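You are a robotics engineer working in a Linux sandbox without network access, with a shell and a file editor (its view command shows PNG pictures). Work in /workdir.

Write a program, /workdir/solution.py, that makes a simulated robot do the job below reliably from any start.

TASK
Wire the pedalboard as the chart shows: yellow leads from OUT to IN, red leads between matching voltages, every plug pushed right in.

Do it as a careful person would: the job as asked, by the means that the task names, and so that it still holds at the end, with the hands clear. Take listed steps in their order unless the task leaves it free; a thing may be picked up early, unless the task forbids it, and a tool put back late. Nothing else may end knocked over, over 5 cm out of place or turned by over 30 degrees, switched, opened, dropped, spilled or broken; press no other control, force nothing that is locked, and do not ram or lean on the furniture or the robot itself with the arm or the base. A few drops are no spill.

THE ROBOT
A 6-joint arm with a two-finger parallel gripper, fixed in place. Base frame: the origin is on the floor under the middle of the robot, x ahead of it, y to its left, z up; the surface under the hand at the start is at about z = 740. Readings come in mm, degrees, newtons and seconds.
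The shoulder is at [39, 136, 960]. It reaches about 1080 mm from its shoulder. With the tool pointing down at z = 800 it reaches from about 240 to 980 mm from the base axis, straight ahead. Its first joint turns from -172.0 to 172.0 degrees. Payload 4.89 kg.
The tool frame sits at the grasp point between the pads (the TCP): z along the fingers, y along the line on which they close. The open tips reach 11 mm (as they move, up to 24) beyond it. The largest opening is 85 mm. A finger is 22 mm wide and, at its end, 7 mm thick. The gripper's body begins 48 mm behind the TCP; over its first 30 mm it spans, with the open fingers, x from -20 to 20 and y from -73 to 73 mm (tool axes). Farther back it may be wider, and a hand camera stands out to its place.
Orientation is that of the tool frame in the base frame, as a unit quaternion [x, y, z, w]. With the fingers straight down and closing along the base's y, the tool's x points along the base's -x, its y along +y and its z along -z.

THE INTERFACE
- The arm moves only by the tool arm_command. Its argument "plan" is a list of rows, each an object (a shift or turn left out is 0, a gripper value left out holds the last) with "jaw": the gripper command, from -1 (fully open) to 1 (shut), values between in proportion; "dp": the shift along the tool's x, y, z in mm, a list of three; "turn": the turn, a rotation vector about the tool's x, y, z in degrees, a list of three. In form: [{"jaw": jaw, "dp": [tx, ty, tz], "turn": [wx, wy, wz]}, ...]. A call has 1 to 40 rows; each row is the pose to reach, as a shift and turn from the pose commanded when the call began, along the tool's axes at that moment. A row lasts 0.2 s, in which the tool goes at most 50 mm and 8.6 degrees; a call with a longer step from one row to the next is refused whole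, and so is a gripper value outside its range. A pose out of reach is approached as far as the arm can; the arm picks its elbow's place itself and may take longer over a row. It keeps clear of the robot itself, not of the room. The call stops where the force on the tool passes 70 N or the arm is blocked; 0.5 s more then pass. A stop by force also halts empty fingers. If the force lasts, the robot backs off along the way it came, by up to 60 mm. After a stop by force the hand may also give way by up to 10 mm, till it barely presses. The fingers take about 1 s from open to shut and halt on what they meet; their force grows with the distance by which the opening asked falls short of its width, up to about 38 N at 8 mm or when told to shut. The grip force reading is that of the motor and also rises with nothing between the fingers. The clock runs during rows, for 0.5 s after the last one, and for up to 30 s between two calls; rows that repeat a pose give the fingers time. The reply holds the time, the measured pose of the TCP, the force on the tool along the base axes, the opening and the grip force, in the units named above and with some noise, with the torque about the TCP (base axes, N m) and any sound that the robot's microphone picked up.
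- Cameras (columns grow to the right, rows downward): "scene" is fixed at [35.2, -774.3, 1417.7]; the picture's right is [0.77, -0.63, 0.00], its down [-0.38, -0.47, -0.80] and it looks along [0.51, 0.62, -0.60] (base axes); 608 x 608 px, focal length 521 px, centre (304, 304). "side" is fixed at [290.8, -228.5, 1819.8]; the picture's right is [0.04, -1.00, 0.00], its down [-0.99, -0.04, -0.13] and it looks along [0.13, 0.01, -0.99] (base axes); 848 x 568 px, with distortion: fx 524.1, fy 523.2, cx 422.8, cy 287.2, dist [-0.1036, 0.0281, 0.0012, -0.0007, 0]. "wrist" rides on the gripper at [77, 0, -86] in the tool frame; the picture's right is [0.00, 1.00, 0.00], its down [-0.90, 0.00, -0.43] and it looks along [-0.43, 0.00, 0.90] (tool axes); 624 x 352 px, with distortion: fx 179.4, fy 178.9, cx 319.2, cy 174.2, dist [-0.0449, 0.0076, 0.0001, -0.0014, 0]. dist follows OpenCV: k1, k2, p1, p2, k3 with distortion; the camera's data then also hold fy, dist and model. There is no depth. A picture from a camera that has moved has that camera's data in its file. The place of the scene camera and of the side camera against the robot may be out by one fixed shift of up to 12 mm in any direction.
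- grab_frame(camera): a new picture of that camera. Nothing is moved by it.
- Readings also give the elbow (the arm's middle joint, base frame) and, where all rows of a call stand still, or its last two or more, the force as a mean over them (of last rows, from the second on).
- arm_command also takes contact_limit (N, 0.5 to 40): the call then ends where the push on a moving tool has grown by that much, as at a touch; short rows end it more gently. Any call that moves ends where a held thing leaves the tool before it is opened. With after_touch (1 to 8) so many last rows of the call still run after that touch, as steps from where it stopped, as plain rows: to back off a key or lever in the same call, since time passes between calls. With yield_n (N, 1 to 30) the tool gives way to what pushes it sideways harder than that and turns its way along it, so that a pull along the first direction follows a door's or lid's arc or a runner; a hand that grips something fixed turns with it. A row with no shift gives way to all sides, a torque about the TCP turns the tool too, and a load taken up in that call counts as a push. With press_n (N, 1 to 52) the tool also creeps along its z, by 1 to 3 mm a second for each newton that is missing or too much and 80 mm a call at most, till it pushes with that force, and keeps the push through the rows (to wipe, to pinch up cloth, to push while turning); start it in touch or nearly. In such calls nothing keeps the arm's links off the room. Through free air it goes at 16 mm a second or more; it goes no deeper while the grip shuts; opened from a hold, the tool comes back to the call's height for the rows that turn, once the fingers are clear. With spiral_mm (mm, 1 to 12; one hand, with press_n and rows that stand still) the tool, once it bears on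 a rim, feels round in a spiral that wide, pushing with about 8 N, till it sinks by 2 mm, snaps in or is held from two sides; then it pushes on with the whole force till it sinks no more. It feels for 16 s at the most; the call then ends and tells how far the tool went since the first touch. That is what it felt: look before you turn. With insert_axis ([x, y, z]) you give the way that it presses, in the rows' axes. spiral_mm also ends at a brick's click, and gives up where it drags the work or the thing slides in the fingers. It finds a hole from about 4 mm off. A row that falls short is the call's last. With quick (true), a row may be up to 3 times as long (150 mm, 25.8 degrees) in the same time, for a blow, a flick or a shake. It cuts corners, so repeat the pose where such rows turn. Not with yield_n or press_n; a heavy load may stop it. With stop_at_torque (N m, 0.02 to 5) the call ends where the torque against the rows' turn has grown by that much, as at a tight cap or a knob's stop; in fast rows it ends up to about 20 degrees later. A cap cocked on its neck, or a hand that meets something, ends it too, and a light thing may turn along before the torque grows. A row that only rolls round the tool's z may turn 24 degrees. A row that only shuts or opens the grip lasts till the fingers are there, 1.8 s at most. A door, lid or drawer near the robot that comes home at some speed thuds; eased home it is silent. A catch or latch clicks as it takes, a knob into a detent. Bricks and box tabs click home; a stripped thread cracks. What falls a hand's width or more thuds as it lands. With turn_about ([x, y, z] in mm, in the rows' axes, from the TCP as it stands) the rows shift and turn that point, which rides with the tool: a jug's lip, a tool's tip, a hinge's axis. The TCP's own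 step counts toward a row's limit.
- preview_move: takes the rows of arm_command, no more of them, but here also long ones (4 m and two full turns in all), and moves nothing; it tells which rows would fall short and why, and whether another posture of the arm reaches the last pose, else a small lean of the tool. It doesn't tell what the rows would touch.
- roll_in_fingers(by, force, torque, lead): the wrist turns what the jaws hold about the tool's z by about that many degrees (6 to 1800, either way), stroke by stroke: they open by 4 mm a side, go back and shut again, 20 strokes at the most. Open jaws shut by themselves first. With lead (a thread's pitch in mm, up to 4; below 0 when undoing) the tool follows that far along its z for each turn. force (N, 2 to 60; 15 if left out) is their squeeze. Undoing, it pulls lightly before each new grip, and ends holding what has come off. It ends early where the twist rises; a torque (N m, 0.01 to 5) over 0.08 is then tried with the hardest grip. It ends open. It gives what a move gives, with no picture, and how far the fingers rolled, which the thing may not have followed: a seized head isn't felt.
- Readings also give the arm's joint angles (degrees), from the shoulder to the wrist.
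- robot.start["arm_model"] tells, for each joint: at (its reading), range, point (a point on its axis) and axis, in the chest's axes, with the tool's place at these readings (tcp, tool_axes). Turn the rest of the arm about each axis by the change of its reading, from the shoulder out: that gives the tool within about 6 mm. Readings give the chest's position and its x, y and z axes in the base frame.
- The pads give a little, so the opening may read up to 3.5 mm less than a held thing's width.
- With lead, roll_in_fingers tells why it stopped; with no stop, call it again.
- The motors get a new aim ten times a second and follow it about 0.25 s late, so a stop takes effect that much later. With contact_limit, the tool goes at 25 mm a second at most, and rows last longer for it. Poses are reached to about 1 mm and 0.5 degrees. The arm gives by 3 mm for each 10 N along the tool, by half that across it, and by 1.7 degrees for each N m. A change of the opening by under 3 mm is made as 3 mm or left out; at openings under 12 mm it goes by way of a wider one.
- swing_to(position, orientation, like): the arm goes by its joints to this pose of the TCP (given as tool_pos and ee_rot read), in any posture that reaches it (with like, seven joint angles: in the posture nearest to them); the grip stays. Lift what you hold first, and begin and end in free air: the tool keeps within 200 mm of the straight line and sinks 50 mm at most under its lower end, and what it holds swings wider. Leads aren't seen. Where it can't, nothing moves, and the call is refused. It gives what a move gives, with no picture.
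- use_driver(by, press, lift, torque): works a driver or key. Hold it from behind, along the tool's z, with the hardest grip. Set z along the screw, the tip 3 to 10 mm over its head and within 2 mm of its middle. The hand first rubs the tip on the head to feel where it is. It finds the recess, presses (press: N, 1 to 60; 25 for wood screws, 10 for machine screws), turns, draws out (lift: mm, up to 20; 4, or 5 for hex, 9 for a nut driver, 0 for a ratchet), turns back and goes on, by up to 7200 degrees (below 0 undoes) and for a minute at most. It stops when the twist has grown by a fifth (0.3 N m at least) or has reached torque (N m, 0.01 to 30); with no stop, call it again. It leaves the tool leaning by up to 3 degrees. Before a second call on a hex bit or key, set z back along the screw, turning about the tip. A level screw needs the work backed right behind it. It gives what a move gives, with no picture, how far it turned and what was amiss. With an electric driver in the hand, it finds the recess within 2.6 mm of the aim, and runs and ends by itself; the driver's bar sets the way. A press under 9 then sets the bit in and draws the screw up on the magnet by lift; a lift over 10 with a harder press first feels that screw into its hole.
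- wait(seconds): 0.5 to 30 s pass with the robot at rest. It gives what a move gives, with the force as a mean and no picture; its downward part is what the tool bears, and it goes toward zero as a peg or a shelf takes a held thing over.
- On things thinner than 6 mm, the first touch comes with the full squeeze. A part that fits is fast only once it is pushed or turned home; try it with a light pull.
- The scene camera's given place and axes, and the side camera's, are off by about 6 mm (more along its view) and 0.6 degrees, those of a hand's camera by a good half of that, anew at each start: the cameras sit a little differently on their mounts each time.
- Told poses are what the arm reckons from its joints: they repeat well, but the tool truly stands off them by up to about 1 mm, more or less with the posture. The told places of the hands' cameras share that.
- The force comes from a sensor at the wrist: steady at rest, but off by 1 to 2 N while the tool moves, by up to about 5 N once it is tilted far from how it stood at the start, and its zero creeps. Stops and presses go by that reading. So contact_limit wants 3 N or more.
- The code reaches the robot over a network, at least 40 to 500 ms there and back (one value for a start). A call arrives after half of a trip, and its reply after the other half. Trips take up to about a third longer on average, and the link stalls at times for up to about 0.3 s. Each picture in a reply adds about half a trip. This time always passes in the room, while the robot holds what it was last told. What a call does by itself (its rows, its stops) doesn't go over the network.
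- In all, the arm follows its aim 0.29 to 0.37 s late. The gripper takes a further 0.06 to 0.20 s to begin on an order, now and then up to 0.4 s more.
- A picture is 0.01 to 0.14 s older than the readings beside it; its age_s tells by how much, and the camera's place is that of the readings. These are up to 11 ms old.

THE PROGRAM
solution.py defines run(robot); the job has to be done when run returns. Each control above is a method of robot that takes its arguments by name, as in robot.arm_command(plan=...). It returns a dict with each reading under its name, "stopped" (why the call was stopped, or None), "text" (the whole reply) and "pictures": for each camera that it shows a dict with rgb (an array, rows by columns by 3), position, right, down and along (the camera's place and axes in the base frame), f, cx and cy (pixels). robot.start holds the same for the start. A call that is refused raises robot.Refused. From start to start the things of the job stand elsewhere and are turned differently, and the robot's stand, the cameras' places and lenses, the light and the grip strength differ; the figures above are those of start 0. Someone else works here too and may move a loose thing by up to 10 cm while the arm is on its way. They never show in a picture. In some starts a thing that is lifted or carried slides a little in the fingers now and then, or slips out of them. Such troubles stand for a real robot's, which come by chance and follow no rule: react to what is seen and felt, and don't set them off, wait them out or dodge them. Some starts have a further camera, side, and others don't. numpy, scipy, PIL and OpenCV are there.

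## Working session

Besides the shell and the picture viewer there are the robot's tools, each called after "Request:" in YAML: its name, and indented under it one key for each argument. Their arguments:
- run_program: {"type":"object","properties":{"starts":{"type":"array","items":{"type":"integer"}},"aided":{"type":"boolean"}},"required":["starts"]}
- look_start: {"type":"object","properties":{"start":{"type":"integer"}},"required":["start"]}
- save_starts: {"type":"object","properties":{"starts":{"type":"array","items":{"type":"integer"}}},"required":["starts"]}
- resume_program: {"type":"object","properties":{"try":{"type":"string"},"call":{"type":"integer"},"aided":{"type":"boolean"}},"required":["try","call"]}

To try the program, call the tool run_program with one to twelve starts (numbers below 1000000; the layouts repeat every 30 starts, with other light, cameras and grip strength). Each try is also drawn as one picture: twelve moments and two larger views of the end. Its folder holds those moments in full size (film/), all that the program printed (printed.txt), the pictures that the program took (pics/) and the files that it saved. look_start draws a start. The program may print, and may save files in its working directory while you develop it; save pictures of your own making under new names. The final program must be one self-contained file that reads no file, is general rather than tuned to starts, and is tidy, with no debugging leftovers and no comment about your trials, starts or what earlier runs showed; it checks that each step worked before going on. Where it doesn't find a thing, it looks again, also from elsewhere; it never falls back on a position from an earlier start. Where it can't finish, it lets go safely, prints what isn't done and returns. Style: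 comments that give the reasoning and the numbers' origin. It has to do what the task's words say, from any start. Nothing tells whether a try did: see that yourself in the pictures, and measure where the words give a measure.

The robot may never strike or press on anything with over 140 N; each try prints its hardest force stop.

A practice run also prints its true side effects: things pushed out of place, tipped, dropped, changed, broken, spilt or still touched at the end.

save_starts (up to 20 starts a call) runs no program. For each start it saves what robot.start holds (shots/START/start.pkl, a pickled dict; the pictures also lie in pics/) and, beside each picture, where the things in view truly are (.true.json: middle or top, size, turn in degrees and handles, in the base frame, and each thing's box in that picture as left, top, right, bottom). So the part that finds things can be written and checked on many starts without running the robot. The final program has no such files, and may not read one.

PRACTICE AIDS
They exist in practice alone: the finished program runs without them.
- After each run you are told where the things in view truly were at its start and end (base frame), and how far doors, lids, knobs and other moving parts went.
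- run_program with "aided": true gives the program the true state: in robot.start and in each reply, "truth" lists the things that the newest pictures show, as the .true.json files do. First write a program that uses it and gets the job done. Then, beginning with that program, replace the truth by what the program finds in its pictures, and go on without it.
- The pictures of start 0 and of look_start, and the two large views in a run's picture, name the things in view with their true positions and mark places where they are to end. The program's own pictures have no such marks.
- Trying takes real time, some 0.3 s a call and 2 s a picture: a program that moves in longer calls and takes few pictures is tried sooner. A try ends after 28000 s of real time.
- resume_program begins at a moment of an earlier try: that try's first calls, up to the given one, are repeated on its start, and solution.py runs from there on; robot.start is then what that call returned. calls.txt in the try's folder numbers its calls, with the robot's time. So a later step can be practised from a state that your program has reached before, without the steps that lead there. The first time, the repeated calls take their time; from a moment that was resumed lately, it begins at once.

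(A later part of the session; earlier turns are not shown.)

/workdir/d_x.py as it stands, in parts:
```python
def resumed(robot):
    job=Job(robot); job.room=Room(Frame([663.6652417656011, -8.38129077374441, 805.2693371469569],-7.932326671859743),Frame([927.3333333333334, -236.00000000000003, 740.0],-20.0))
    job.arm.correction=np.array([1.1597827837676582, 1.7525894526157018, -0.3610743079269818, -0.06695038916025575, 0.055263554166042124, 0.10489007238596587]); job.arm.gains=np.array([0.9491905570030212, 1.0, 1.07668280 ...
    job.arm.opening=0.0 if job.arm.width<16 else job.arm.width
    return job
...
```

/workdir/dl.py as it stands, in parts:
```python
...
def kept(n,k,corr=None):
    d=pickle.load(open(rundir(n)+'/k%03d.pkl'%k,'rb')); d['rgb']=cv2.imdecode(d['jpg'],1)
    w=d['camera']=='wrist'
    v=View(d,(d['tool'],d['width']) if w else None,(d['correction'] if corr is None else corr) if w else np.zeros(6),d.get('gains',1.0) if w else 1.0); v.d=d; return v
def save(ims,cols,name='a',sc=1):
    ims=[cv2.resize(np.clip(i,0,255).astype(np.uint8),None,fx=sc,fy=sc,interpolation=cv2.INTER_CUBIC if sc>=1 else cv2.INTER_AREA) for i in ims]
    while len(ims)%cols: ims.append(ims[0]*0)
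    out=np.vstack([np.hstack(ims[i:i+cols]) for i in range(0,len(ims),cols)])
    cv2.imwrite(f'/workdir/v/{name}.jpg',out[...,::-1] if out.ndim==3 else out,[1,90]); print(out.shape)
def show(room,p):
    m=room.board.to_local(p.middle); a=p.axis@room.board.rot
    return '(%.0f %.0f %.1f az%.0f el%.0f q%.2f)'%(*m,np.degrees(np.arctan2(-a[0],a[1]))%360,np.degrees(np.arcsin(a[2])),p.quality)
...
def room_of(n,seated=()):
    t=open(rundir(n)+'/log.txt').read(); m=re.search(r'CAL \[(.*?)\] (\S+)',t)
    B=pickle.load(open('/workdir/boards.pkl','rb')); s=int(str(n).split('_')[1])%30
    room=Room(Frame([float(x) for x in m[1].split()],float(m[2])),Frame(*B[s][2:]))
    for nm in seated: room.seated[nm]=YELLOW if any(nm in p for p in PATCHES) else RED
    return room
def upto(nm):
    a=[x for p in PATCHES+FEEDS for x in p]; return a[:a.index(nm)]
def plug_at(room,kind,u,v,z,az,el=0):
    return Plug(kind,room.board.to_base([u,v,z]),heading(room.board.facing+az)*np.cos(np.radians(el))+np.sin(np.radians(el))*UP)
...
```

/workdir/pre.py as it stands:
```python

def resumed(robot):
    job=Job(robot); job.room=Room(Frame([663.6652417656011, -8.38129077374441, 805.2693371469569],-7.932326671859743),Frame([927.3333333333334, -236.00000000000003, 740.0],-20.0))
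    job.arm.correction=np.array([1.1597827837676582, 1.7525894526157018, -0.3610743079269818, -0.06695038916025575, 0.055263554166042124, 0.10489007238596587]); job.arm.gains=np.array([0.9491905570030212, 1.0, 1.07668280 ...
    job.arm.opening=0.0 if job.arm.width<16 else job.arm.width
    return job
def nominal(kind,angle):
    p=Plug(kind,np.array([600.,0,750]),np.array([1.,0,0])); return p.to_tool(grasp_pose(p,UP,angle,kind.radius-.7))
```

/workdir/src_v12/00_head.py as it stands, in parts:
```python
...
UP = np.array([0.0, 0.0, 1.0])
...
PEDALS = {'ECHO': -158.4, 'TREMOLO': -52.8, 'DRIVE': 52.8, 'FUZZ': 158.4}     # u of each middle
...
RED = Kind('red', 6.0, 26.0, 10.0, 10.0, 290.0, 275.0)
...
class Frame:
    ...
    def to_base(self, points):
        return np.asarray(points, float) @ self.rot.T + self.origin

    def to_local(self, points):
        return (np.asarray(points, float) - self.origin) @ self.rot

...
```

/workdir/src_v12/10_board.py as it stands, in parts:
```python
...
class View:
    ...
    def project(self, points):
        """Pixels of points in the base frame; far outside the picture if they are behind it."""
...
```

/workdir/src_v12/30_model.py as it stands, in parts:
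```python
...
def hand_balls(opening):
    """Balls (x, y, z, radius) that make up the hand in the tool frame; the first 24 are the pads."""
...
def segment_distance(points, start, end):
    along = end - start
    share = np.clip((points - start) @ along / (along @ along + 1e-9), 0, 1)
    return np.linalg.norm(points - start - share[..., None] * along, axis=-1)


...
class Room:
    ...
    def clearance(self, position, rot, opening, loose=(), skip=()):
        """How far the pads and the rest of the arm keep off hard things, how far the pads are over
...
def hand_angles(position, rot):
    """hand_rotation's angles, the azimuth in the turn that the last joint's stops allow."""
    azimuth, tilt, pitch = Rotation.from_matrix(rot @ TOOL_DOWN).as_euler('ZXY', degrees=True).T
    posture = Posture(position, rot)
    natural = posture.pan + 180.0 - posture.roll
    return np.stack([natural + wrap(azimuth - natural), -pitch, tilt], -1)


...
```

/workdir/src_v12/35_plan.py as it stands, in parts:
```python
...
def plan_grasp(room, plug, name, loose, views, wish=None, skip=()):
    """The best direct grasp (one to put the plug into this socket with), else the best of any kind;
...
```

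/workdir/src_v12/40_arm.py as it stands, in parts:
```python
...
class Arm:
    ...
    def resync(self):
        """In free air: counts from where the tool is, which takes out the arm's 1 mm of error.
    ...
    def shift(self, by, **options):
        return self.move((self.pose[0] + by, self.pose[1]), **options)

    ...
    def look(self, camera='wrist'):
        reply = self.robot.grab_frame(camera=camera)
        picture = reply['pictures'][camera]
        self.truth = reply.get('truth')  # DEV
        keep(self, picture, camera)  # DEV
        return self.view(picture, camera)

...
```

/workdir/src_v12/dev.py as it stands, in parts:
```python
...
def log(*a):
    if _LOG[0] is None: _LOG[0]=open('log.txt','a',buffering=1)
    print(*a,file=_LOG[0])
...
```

View /workdir/runs/045_start1295/film.png

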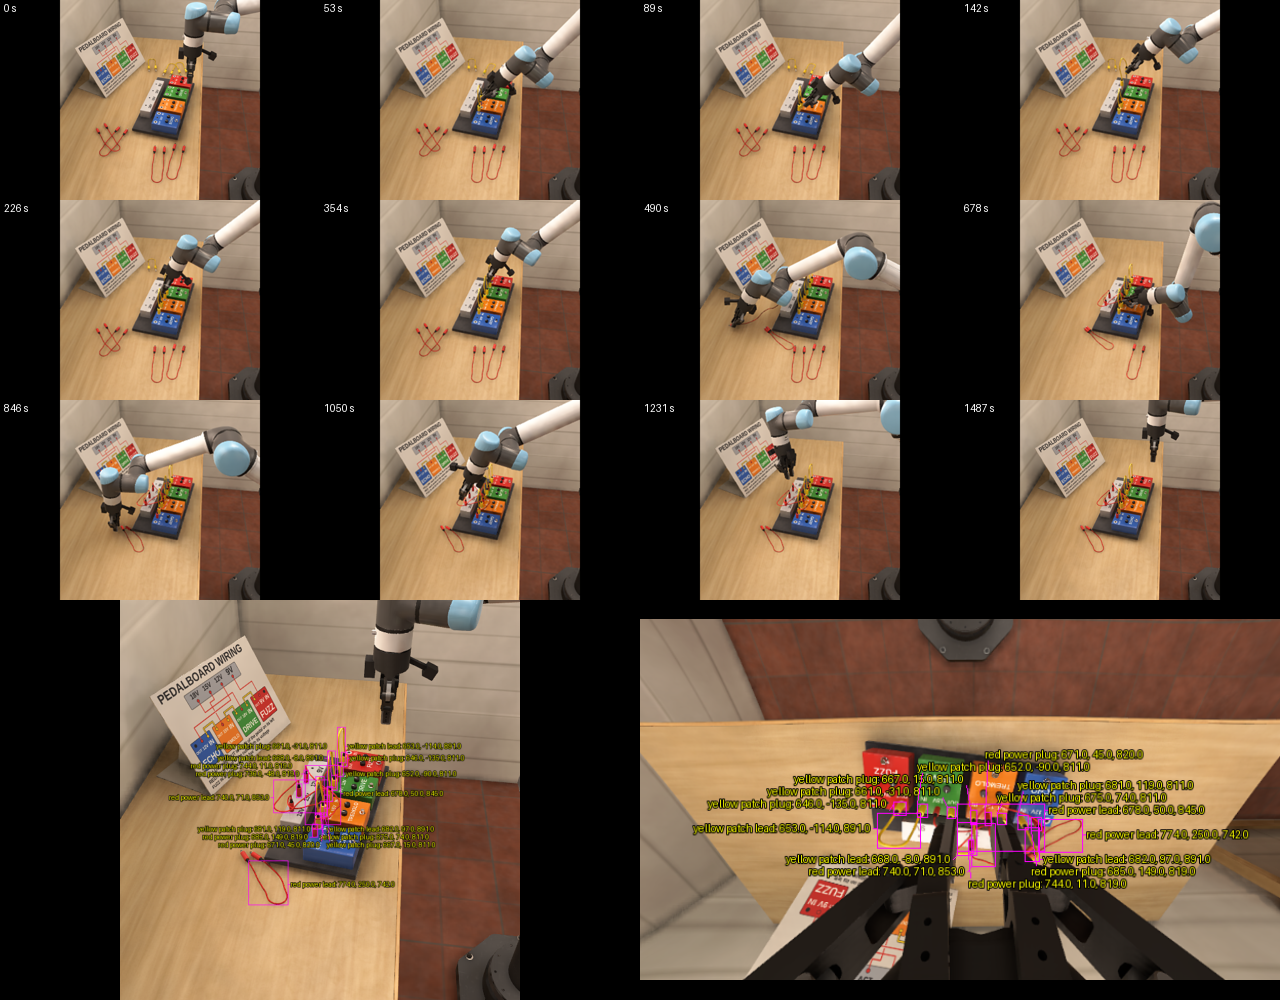

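```bash
cd /workdir && cat > t50.py <<'E'
from dl import *
room=room_of('45_1295',upto('9V'))
other=plug_at(room,RED,-211,156,-59.5,317)
me=plug_at(room,RED,-204,130.5,-59.5,335)
print(room.board.to_local([other.tip,other.middle,other.tail]).round())
for k in (113,119,125,131):
    v=kept('45_1295',k); pose=v.d['tool']
    balls=hand_balls(24.); c=pose[0]+balls[:,:3]@pose[1].T
    g=segment_distance(c,other.tip,other.tail)-6-balls[:,3]; o=np.argsort(g)[:3]
    print(k,[(balls[i].round().tolist(),round(float(g[i]),1),room.board.to_local(c[i]).round().tolist()) for i in o])
for p,o in ((me,other),(other,me)):
  for direct in (1,):
    g=plan_grasp(room,p,'9V',[o],[])
    print(show(room,p),g and (round(g.score,1),g.direct,hand_angles(*g.pose).round(),np.round(room.clearance(*g.pose,24.,[o]),1)))
E
python3 t50.py; python3 ks.py 45_1295:113,119,125,131 2 4 260,110,400,260; sed -n 1,80p src/20_plugs.py
```

```text
[[-195.  173.  -60.]
 [-211.  156.  -60.]
 [-227.  139.  -60.]]
113 [([-8.0, -16.0, 20.0, 4.0], 2.0, [-221.0, 132.0, -52.0]), ([0.0, -16.0, 20.0, 4.0], 4.8, [-219.0, 137.0, -47.0]), ([-8.0, -16.0, 13.0, 4.0], 8.1, [-223.0, 128.0, -46.0])]
119 [([-8.0, -16.0, 20.0, 4.0], 2.9, [-221.0, 132.0, -51.0]), ([0.0, -16.0, 20.0, 4.0], 5.8, [-218.0, 137.0, -46.0]), ([-8.0, -16.0, 13.0, 4.0], 9.0, [-223.0, 127.0, -46.0])]
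125 [([-8.0, -16.0, 20.0, 4.0], 2.8, [-220.0, 132.0, -52.0]), ([0.0, -16.0, 20.0, 4.0], 5.4, [-218.0, 137.0, -47.0]), ([-8.0, -16.0, 13.0, 4.0], 8.6, [-222.0, 127.0, -47.0])]
131 [([-8.0, -16.0, 20.0, 4.0], 2.8, [-222.0, 132.0, -51.0]), ([0.0, -16.0, 20.0, 4.0], 5.7, [-219.0, 137.0, -46.0]), ([-8.0, -16.0, 13.0, 4.0], 9.1, [-224.0, 127.0, -46.0])]
(-204 131 -59.5 az335 el0 q1.00) (np.float64(8.6), True, array([327.,  42.,  -0.]), array([-0.1, 10.7,  2.5, 45. , 11.7]))
(-211 156 -59.5 az317 el0 q1.00) (np.float64(-0.3), True, array([309.,  42.,  -0.]), array([-1. , 12.1,  2.5, 81.8,  2.7]))
(1200, 1120, 3)
# ---------------------------------------------------------------------------------------------
# Finding plugs.
# ---------------------------------------------------------------------------------------------
@dataclass(eq=False)
class Plug:
    """middle is the middle of the barrel, axis points to the pin."""
    kind: Kind
    middle: np.ndarray
    axis: np.ndarray
    quality: float = 1.0

    @property
    def face(self):
        return self.middle + self.kind.barrel / 2 * self.axis

    @property
    def tip(self):
        return self.face + self.kind.pin * self.axis

    @property
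    def boot(self):
        return self.middle - (self.kind.barrel + self.kind.boot) / 2 * self.axis

    @property
    def tail(self):
        return self.middle - (self.kind.barrel / 2 + self.kind.boot) * self.axis

    def moved(self, by):
        return Plug(self.kind, self.middle + by, self.axis, self.quality)

    def to_base(self, pose):
        return Plug(self.kind, pose[0] + pose[1] @ self.middle, pose[1] @ self.axis, self.quality)

    def to_tool(self, pose):
        return Plug(self.kind, (self.middle - pose[0]) @ pose[1], self.axis @ pose[1], self.quality)


def apart(plug, other):
    """Whether these are two plugs, and not two sightings of one."""
    return np.linalg.norm(plug.middle - other.middle) > 10 and np.linalg.norm(plug.boot - other.boot) > 5


def paired(plug, other):
    """Whether these lie as the two plugs of a lead that hasn't been touched: level, 42 mm apart."""
    offset = other.middle - plug.middle
    return abs(np.linalg.norm(offset) - 42) < 5 and abs(offset @ plug.axis) < 10 and plug.axis @ other.axis > 0.97


def white_balance(views, board):
    """Gains that take a camera's colour cast off, judged by the bare table round the board."""
    spots = board.to_base(grid(np.arange(-380, 381, 20), np.arange(-130, 180, 20), [-BOARD_HEIGHT]))
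    spots = spots[box_distance(board.to_local(spots), (0, 0, -BOARD_HEIGHT), (240, 130, 1)) > 0]
    colours = []
    for view in views:
        pixels = view.project(spots)
        colours.append(sample(view.rgb, pixels[view.shows(pixels)]))
    colours = np.concatenate(colours) + 1.0
    wood = np.median(colours / colours[:, 1:2], 0)
    return (np.array(RGB['wood']) / RGB['wood'][1] / wood).astype(np.float32)


def ramp(values, low, high):
    return np.clip((values - low) / (high - low), 0, 1)


def colour_map(view, kind):
    """For each pixel: how much it has the lead's colour, and how much the boot's (both 0 to 1).

    Ratios are used, so that shade doesn't matter. Each ramp runs from what the table or the
    orange pedal give to what the lead gives.
    """
    if kind not in view.cache:
        r, g, b = np.moveaxis(view.rgb * view.gains, -1, 0)
        bright = np.maximum(np.maximum(r, g), b)
        scale = bright + 12
        if kind is YELLOW:
            colour = ramp((np.minimum(r, g) - b) / scale, 0.30, 0.54) * ramp(g / (r + 1), 0.62, 0.72)
        else:
            colour = ramp((r - np.maximum(g, b)) / scale, 0.22, 0.55) * ramp((g - b) / scale, 0.32, 0.22)
        around = cv2.GaussianBlur(cv2.dilate(bright, np.ones((9, 9))), (0, 0), 3)
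```

View /workdir/v/a.jpg

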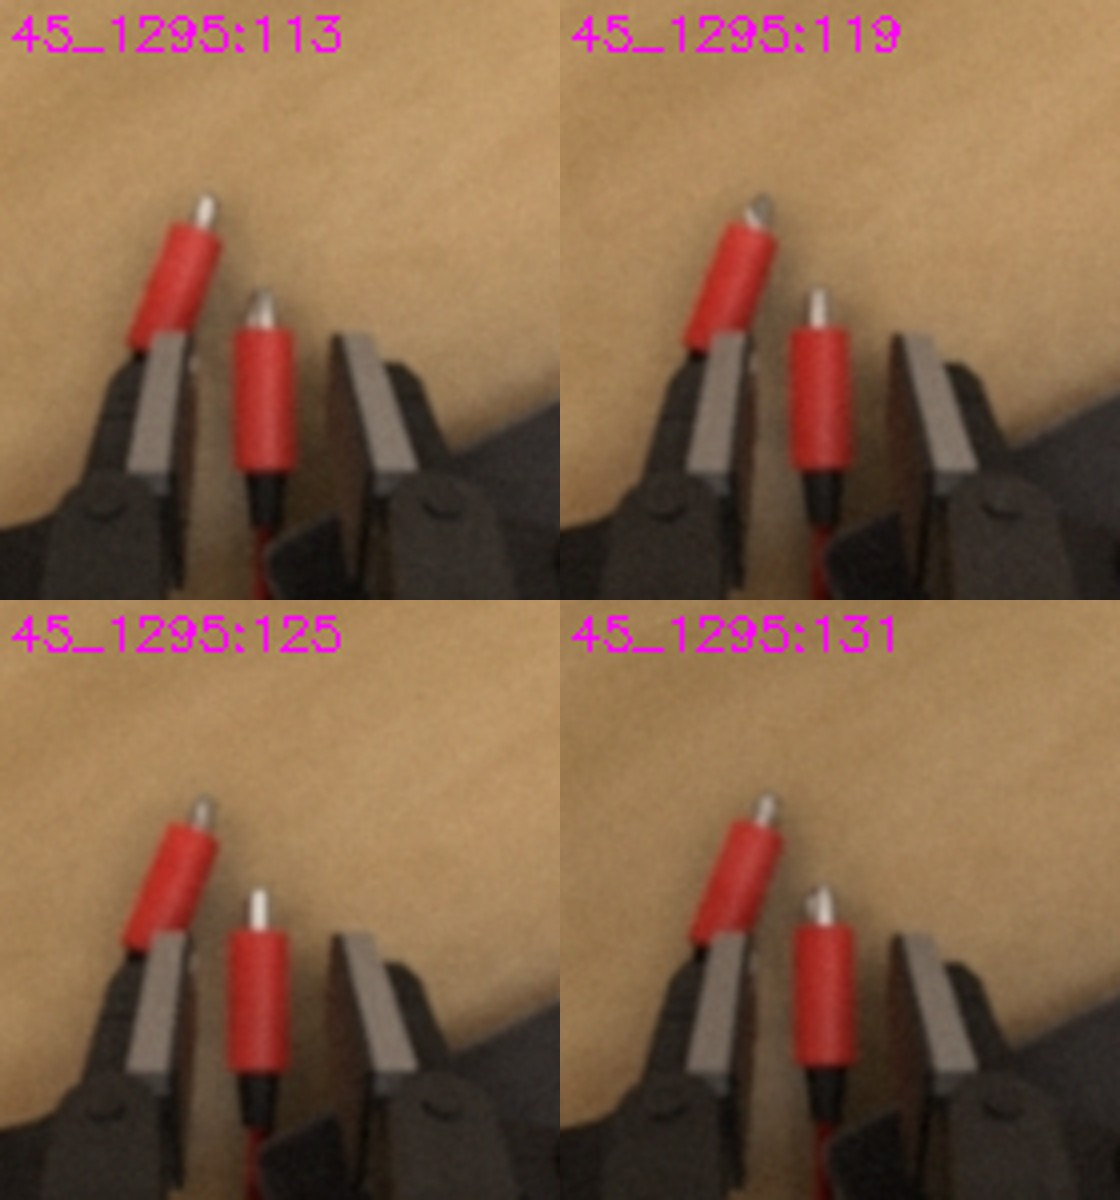

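```bash
cd /workdir && cat mkres.py; cat d_cont.py; python3 mkres.py 45_1295 > pre.py; cat pre.py; cat build.sh; ls runs/045_start1295/pics | head -5
```

```text
# mkres.py RUN_START : prelude for resumed drivers (board, camera, chart from the run's first pictures)
exec(open('/workdir/dl.py').read())
r=sys.argv[1]; s=int(r.split('_')[1])%30
o,f,co,cf=pickle.load(open('boards.pkl','rb'))[s]
V=[kept(r,k) for k in (1,2,3,4)]; b,corr,n,e=calibrate(V,Frame(o,f)); g=white_balance(V,b)
print(f'''
def resumed(robot):
    job=Job(robot); job.room=Room(Frame({b.origin.tolist()},{b.facing}),Frame({co.tolist()},{cf}))
    job.arm.correction=np.array({corr.tolist()}); job.arm.gains=np.array({g.tolist()},np.float32)
    job.arm.opening=0.0 if job.arm.width<16 else job.arm.width
    return job
def nominal(kind,angle):
    p=Plug(kind,np.array([600.,0,750]),np.array([1.,0,0])); return p.to_tool(grasp_pose(p,UP,angle,kind.radius-.7))
''')
def cont(robot,done,pair,tries=6):
    job=resumed(robot); room=job.room
    for p in done:
        for n in p: room.seated[n]=YELLOW if p in PATCHES else RED
    for _ in range(tries):
        try:
            job.wire(YELLOW if pair in PATCHES else RED,pair); break
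        except Setback as s:
            log('SETBACK',pair,s); print(s); job.arm.look(); job.recover(pair)
    job.withdraw(); job.arm.look(); print(list(room.seated)[-2:])

def resumed(robot):
    job=Job(robot); job.room=Room(Frame([664.4793347041544, -7.893501587137201, 805.8787196160357],-7.744980110063958),Frame([927.3333333333334, -236.00000000000003, 740.0],-20.0))
    job.arm.correction=np.array([-3.836338915651428, 1.9798673032705054, 3.104240117490859, 0.4115296064994275, -0.022492710005372858, 0.017824795045531142]); job.arm.gains=np.array([0.9107474684715271, 1.0, 1.0713869333267212],np.float32)
    job.arm.opening=0.0 if job.arm.width<16 else job.arm.width
    return job
def nominal(kind,angle):
    p=Plug(kind,np.array([600.,0,750]),np.array([1.,0,0])); return p.to_tool(grasp_pose(p,UP,angle,kind.radius-.7))

#!/bin/bash
# build.sh [driver]  : dev build ; build.sh final : without DEV lines
cd /workdir
if [ "$1" = final ]; then cat src/[0-9]*.py | grep -v '# DEV$' > solution.py
else cat src/[0-9]*.py src/dev.py $1 > solution.py; fi
python3 -m py_compile solution.py
000_scene.json
000_scene.png
000_side.json
000_side.png
000_wrist.json
```

```bash
cd /workdir && cat > d_body.py <<'E'
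def run(robot):
    job=resumed(robot); arm=job.arm; arm.opening=24.
    arm.astray=True; arm.resync()
    for c in ('scene','side'):
        try: arm.look(c)
        except Exception as e: log(e)
    log(arm.reading['text'])
    for i in range(7):
        arm.shift(-1.5*UP,settle=2)
        log(arm.reading['text'][-300:])
        if arm.astray: break
    for c in ('scene','side','wrist'):
        try: arm.look(c)
        except Exception as e: log(e)
    arm.shift(40*UP)
E
cat pre.py d_body.py > d_x.py; ./build.sh d_x.py
```

```text
(no output)
```

Request:
resume_program:
  try: "045_start1295"
  call: 467

```text
start 1295: the program ran to its end; ended at 889 s after 14 calls; force stops 0; side effects: none; picture: runs/046_start1295/film.png
truly, at the start (base frame, mm): yellow patch lead middle [620.0, -406.0, 744.0]; yellow patch plug middle [576.0, -335.0, 747.0], turned 37.0 degrees; yellow patch plug middle [616.0, -323.0, 747.0], turned -180.0 degrees; yellow patch lead middle [674.0, -384.0, 744.0]; yellow patch plug middle [665.0, -302.0, 747.0], turned 11.0 degrees; yellow patch plug middle [707.0, -308.0, 747.0], turned 154.0 degrees; yellow patch lead middle [803.0, -422.0, 744.0]; yellow patch plug middle [766.0, -347.0, 747.0], turned 31.0 degrees; yellow patch plug middle [808.0, -339.0, 747.0], turned 174.0 degrees; red power lead middle [584.0, 359.0, 742.0]; red power plug middle [551.0, 268.0, 746.0], turned 5.0 degrees; red power plug middle [593.0, 263.0, 746.0], turned 159.0 degrees; red power lead middle [650.0, 381.0, 742.0]; red power plug middle [635.0, 286.0, 746.0], turned 15.0 degrees; red power plug middle [677.0, 288.0, 746.0], turned 170.0 degrees; red power lead middle [878.0, 286.0, 744.0]
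truly, at the end (base frame, mm): yellow patch lead middle [682.0, 97.0, 891.0]; yellow patch plug middle [675.0, 74.0, 811.0], turned 1.0 degrees; yellow patch plug middle [681.0, 119.0, 811.0], turned -1.0 degrees; yellow patch lead middle [668.0, -8.0, 891.0]; yellow patch plug middle [661.0, -31.0, 811.0], turned -2.0 degrees; yellow patch plug middle [667.0, 15.0, 811.0], turned -2.0 degrees; yellow patch lead middle [653.0, -114.0, 891.0]; yellow patch plug middle [646.0, -135.0, 811.0], turned -15.0 degrees; yellow patch plug middle [652.0, -90.0, 811.0], turned -19.0 degrees; red power lead middle [679.0, 50.0, 844.0]; red power plug middle [736.0, -48.0, 819.0], turned -114.0 degrees; red power plug middle [685.0, 149.0, 819.0], turned -22.0 degrees; red power lead middle [741.0, 71.0, 852.0]; red power plug middle [671.0, 45.0, 820.0], turned 143.0 degrees; red power plug middle [744.0, 11.0, 819.0], turned -100.0 degrees; red power lead middle [774.0, 250.0, 742.0]
```

```bash
cd /workdir; cut -c1-420 runs/046_start1295/log.txt | grep -v "^\(chest\|elbow\|joint\)" | head -90; ls runs/046_start1295
```

```text
   t879 (1359.4/0.7) 3r  p [810.1, 185.1, 773.7] F [-0.1, 1.4, 1.4] w 23.7 e0.2/0.18 
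RESYNC [-0.1  0.1  0.1]
   k001 scene
   k002 side
time: 878.9
tool_pos: [810.1, 185.1, 773.7]
ee_rot: [0.893, -0.268, 0.346, 0.101]
ft_force: [0.0, 1.4, 1.4]
mean force: [-0.06, 1.36, 1.37]
torque: [-0.07, 0.12, -0.1]
gripper_width: 23.7
gripper_force: 0.1
   t880 (6.0/0.1) 3r  p [810.3, 185.1, 773.5] F [0.6, 1.2, 3.5] w 23.7 e1.3/0.18 
, 0.12, -0.07]
gripper_width: 23.7
gripper_force: 0.1
   t882 (3.8/0.0) 3r  p [810.6, 185.1, 773.1] F [1.3, 1.2, 5.7] w 23.7 e2.5/0.18 
 -0.07]
gripper_width: 23.7
gripper_force: 0.1
   t883 (3.7/0.0) 3r  p [810.5, 185.0, 773.1] F [3.0, 1.4, 9.9] w 23.7 e3.9/0.34 

gripper_width: 23.7
gripper_force: 0.0
   t884 (3.7/0.0) 3r  p [811.4, 184.6, 772.3] F [3.2, 1.1, 10.4] w 23.7 e4.8/0.28 

gripper_width: 23.7
gripper_force: 0.1
   t886 (4.0/0.0) 3r  p [811.7, 184.5, 771.9] F [4.3, 1.2, 13.3] w 23.1 e6.0/0.28 

gripper_width: 23.1
gripper_force: 0.1
   t887 (3.8/0.0) 3r  p [811.7, 184.5, 771.9] F [6.4, -0.3, 15.9] w 23.7 e7.4/0.39 

gripper_width: 23.7
gripper_force: 0.0
   t888 (3.8/0.0) 3r  p [811.7, 184.5, 771.9] F [6.4, -0.5, 18.0] w 23.7 e8.9/0.53 

gripper_width: 23.7
gripper_force: 0.0
   k003 scene
   k004 side
   k005 wrist
   t889 (5.7/0.1) 1r  p [809.7, 184.9, 803.0] F [0.1, 1.7, 1.4] w 23.7 e0.5/0.23 
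calls.txt
film
film.png
k001.pkl
k002.pkl
k003.pkl
k004.pkl
k005.pkl
log.txt
pics
printed.txt
solution.py
```

```bash
cd /workdir && grep torque runs/046_start1295/log.txt; cat > t51.py <<'E'
from dl import *
ims=[]
for k in (3,4):
    v=kept('46_1295',k); c=v.project(v.d['tool'][0]+np.array([-60,-30,40])).astype(int)
    x,y=c; im=np.pad(v.rgb,((150,150),(150,150),(0,0)))[y+50:y+250,x+50:x+250]; ims.append(im)
save(ims,2,sc=4.5)
E
python3 t51.py; python3 -c "
import re
t=open('/workdir/runs/046_start1295/log.txt').read()
print(t[-1500:])" | tail -5
```

```text
torque: [-0.07, 0.12, -0.1]
(900, 1800, 3)
   k003 scene
   k004 side
   k005 wrist
   t889 (5.7/0.1) 1r  p [809.7, 184.9, 803.0] F [0.1, 1.7, 1.4] w 23.7 e0.5/0.23 
```

View /workdir/v/a.jpg

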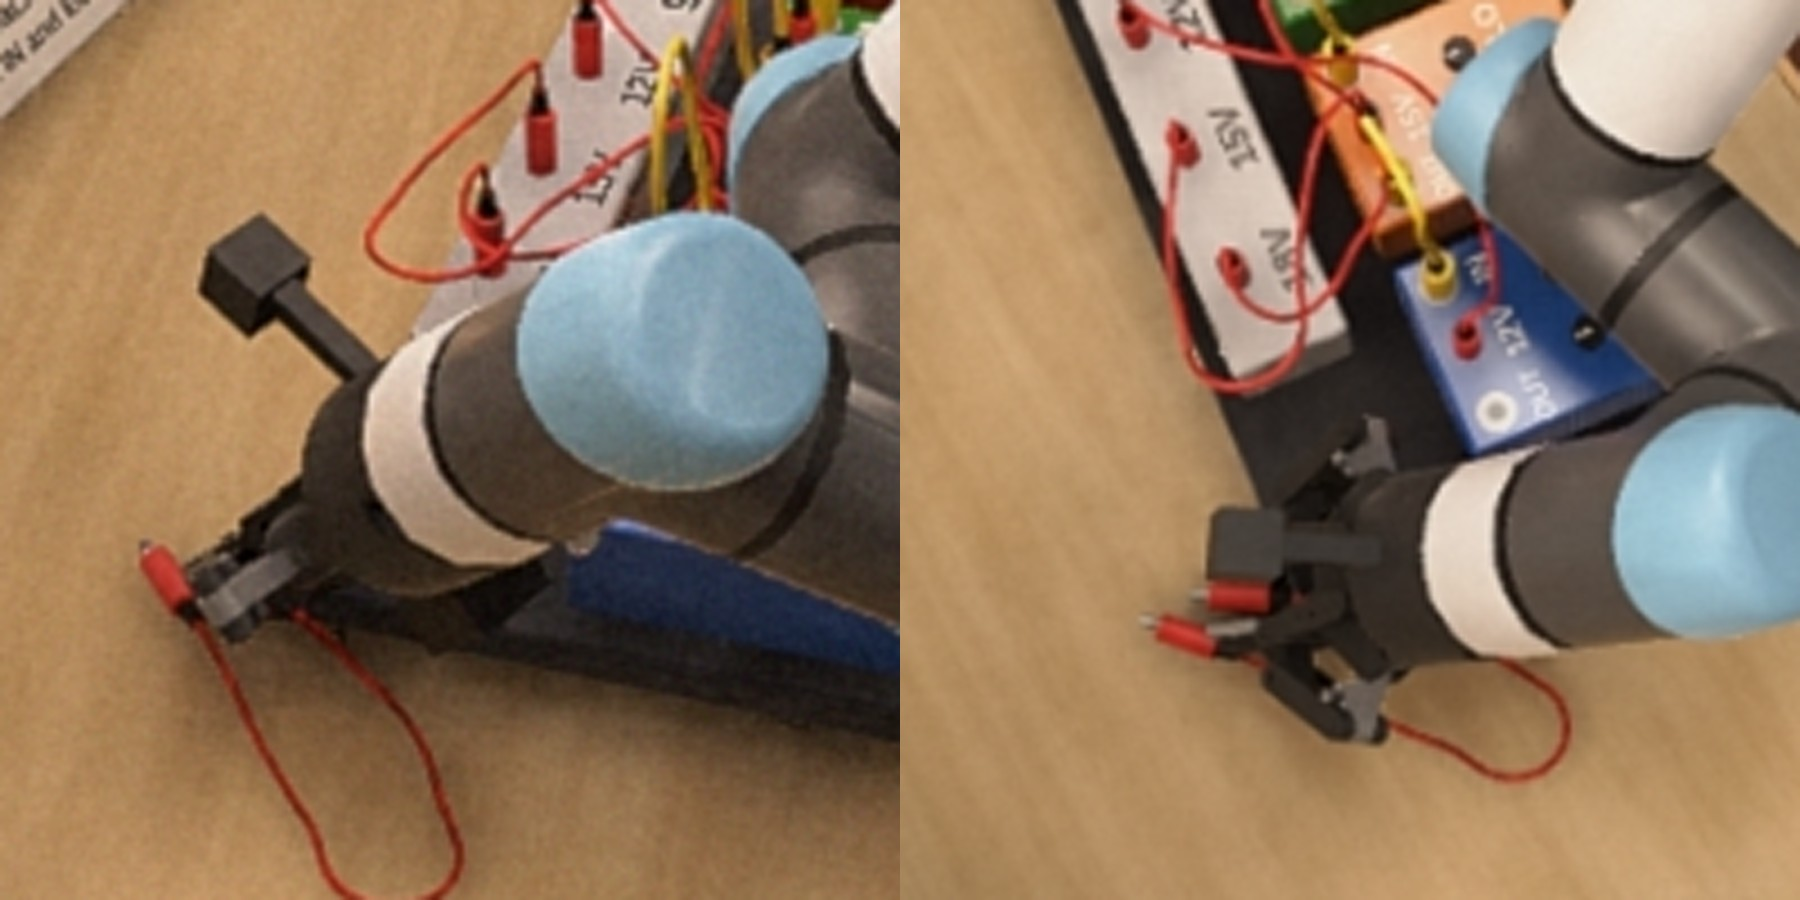

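```bash
cd /workdir && cat > t52.py <<'E'
from dl import *
room=room_of('45_1295',upto('9V')); b=room.board
ims=[]
for k in (110,111,112,113,116,117):
    v=kept('45_1295',k); S=6
    im=cv2.resize(np.clip(v.rgb*1.6,0,255).astype(np.uint8),None,fx=S,fy=S,interpolation=cv2.INTER_CUBIC)
    for z,col in ((-51.5,(0,255,0)),(-65.5,(0,255,255))):
        pts=np.r_[[(u,104,z) for u in np.arange(-214,-100,4)],[(-214,w,z) for w in np.arange(0,105,4)]]
        for p in v.project(b.to_base(pts)): cv2.circle(im,tuple(((p+.5)*S).astype(int).tolist()),2,col,-1)
    c=((v.project(b.to_base([-214,104,-51.5]))+.5)*S).astype(int)
    im=np.pad(im,((400,400),(400,400),(0,0)))[c[1]+100:c[1]+700,c[0]+100:c[0]+700]; ims.append(im)
save(ims,3)
E
python3 t52.py
```

```text
(1200, 1800, 3)
```

View /workdir/v/a.jpg

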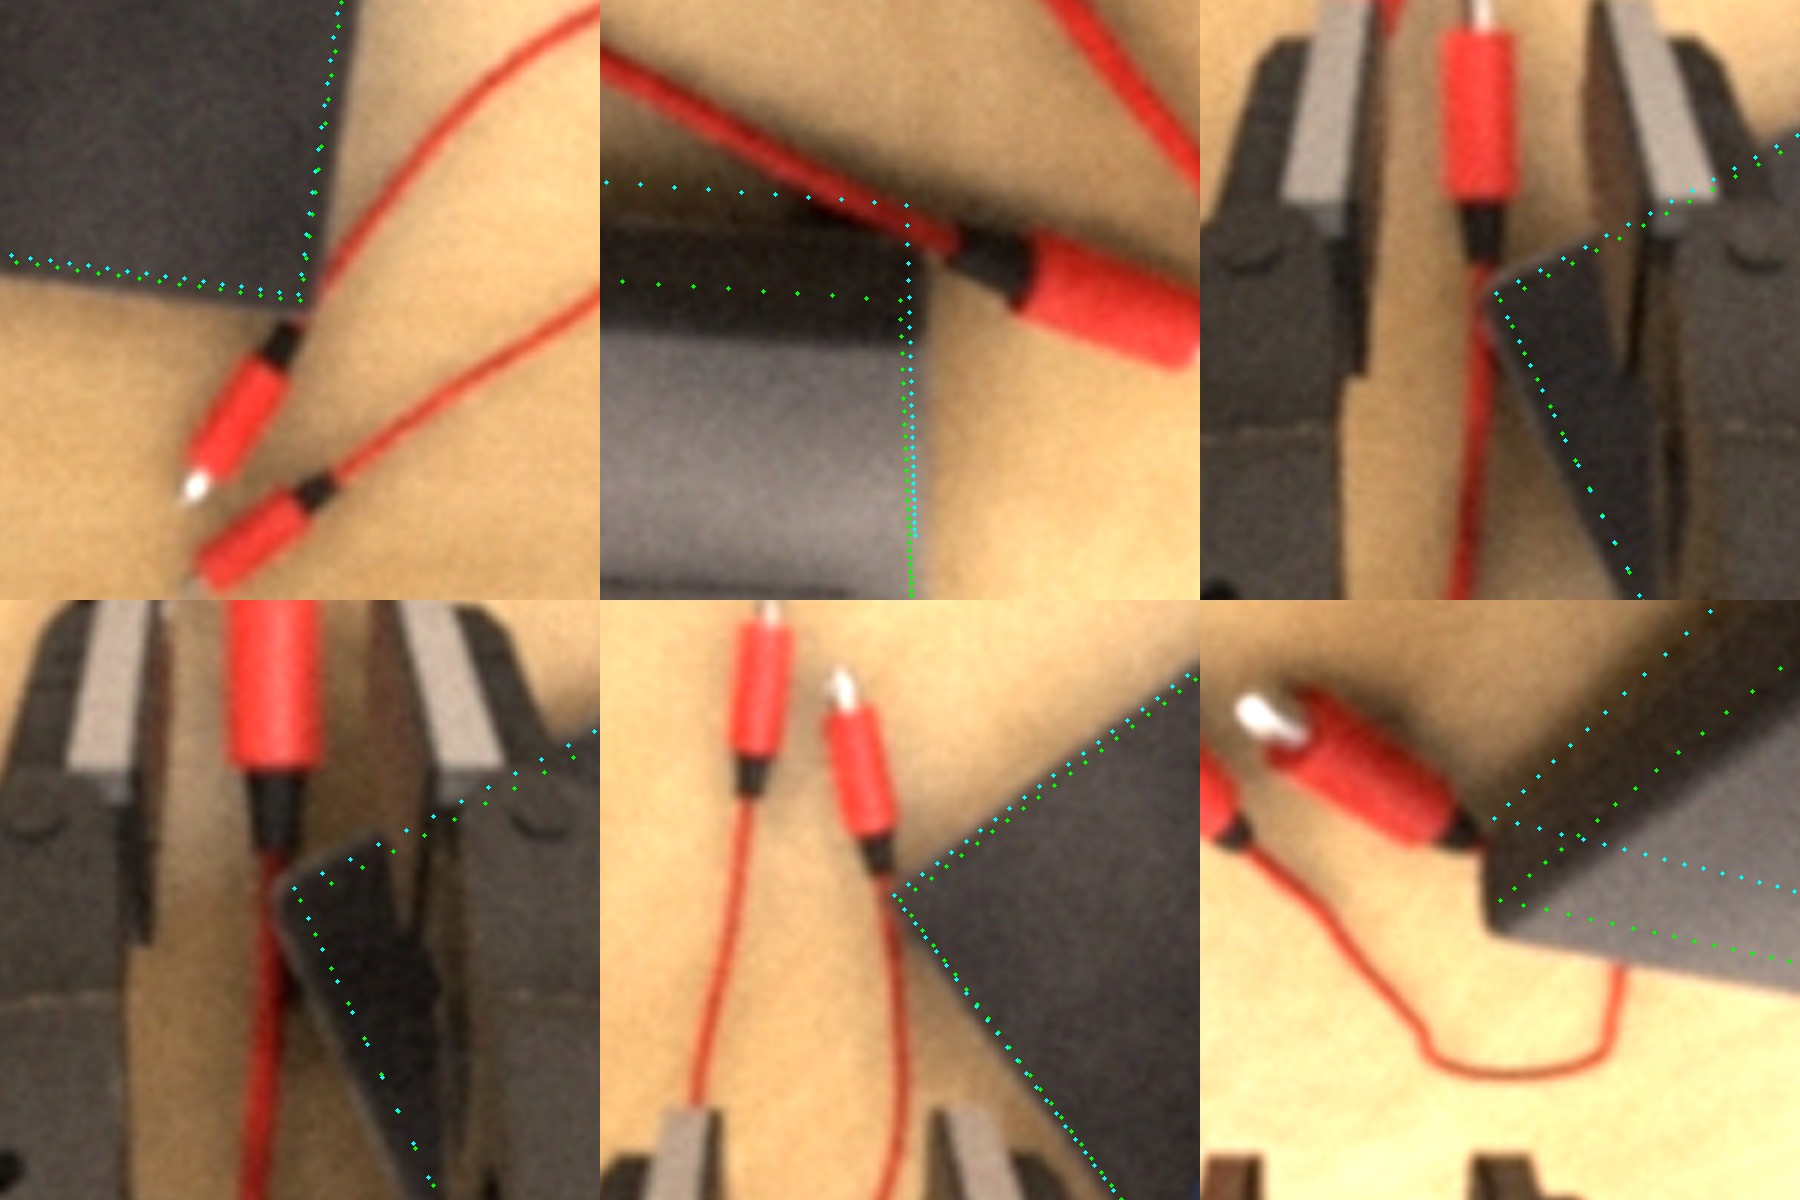

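```bash
cd /workdir && cat > t53.py <<'E'
from dl import *
room=room_of('45_1295',upto('9V')); b=room.board; S=6
obs={110:(315,318),111:(325,348),113:(272,290),116:(285,293),117:(288,332)}
V={k:kept('45_1295',k) for k in obs}; P={}
for k,(x,y) in obs.items():
    c=((V[k].project(b.to_base([-214,104,-51.5]))+.5)*S).astype(int)
    P[k]=(c+np.array([x,y])-300)/S-.5
f=lambda p:np.concatenate([V[k].project(b.to_base(p))-P[k] for k in obs])
r=least_squares(f,[-214,104,-51.5]); print(r.x,r.fun.round(1))
ims=[]
z=r.x[2]
for run,ks in (('45_1295',(1,2,4)),('45_1309',(1,2,4))):
  b=room_of(run).board; corr=kept(run,8).d['correction']
  for k in ks:
    v=kept(run,k,corr); S=3
    im=cv2.resize(np.clip(v.rgb*1.5,0,255).astype(np.uint8),None,fx=S,fy=S,interpolation=cv2.INTER_CUBIC)
    def rect(u0,u1,v0,v1,z,col):
        pts=np.r_[[(u,w,z) for u in np.arange(u0,u1,6) for w in (v0,v1)],[(u,w,z) for w in np.arange(v0,v1,6) for u in (u0,u1)]]
        for p in v.project(b.to_base(pts)): cv2.circle(im,tuple(((p+.5)*S).astype(int).tolist()),1,col,-1)
    rect(-217,217,-110,107,z,(0,255,0)); rect(-130,130,43,93,0,(255,0,255))
    for u in PEDALS.values(): rect(u-44,u+44,-100.5,15.5,0,(255,255,0))
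    ims.append(im[:800,300:1600])
save(ims,2,sc=.75)
E
python3 t53.py
```

```text
[-215.70022053  106.90072119  -45.15342931] [-1.1  0.4 -0.5 -1.2  0.9 -0.4  0.6  0.7 -1.4  1.4]
(1800, 1950, 3)
```

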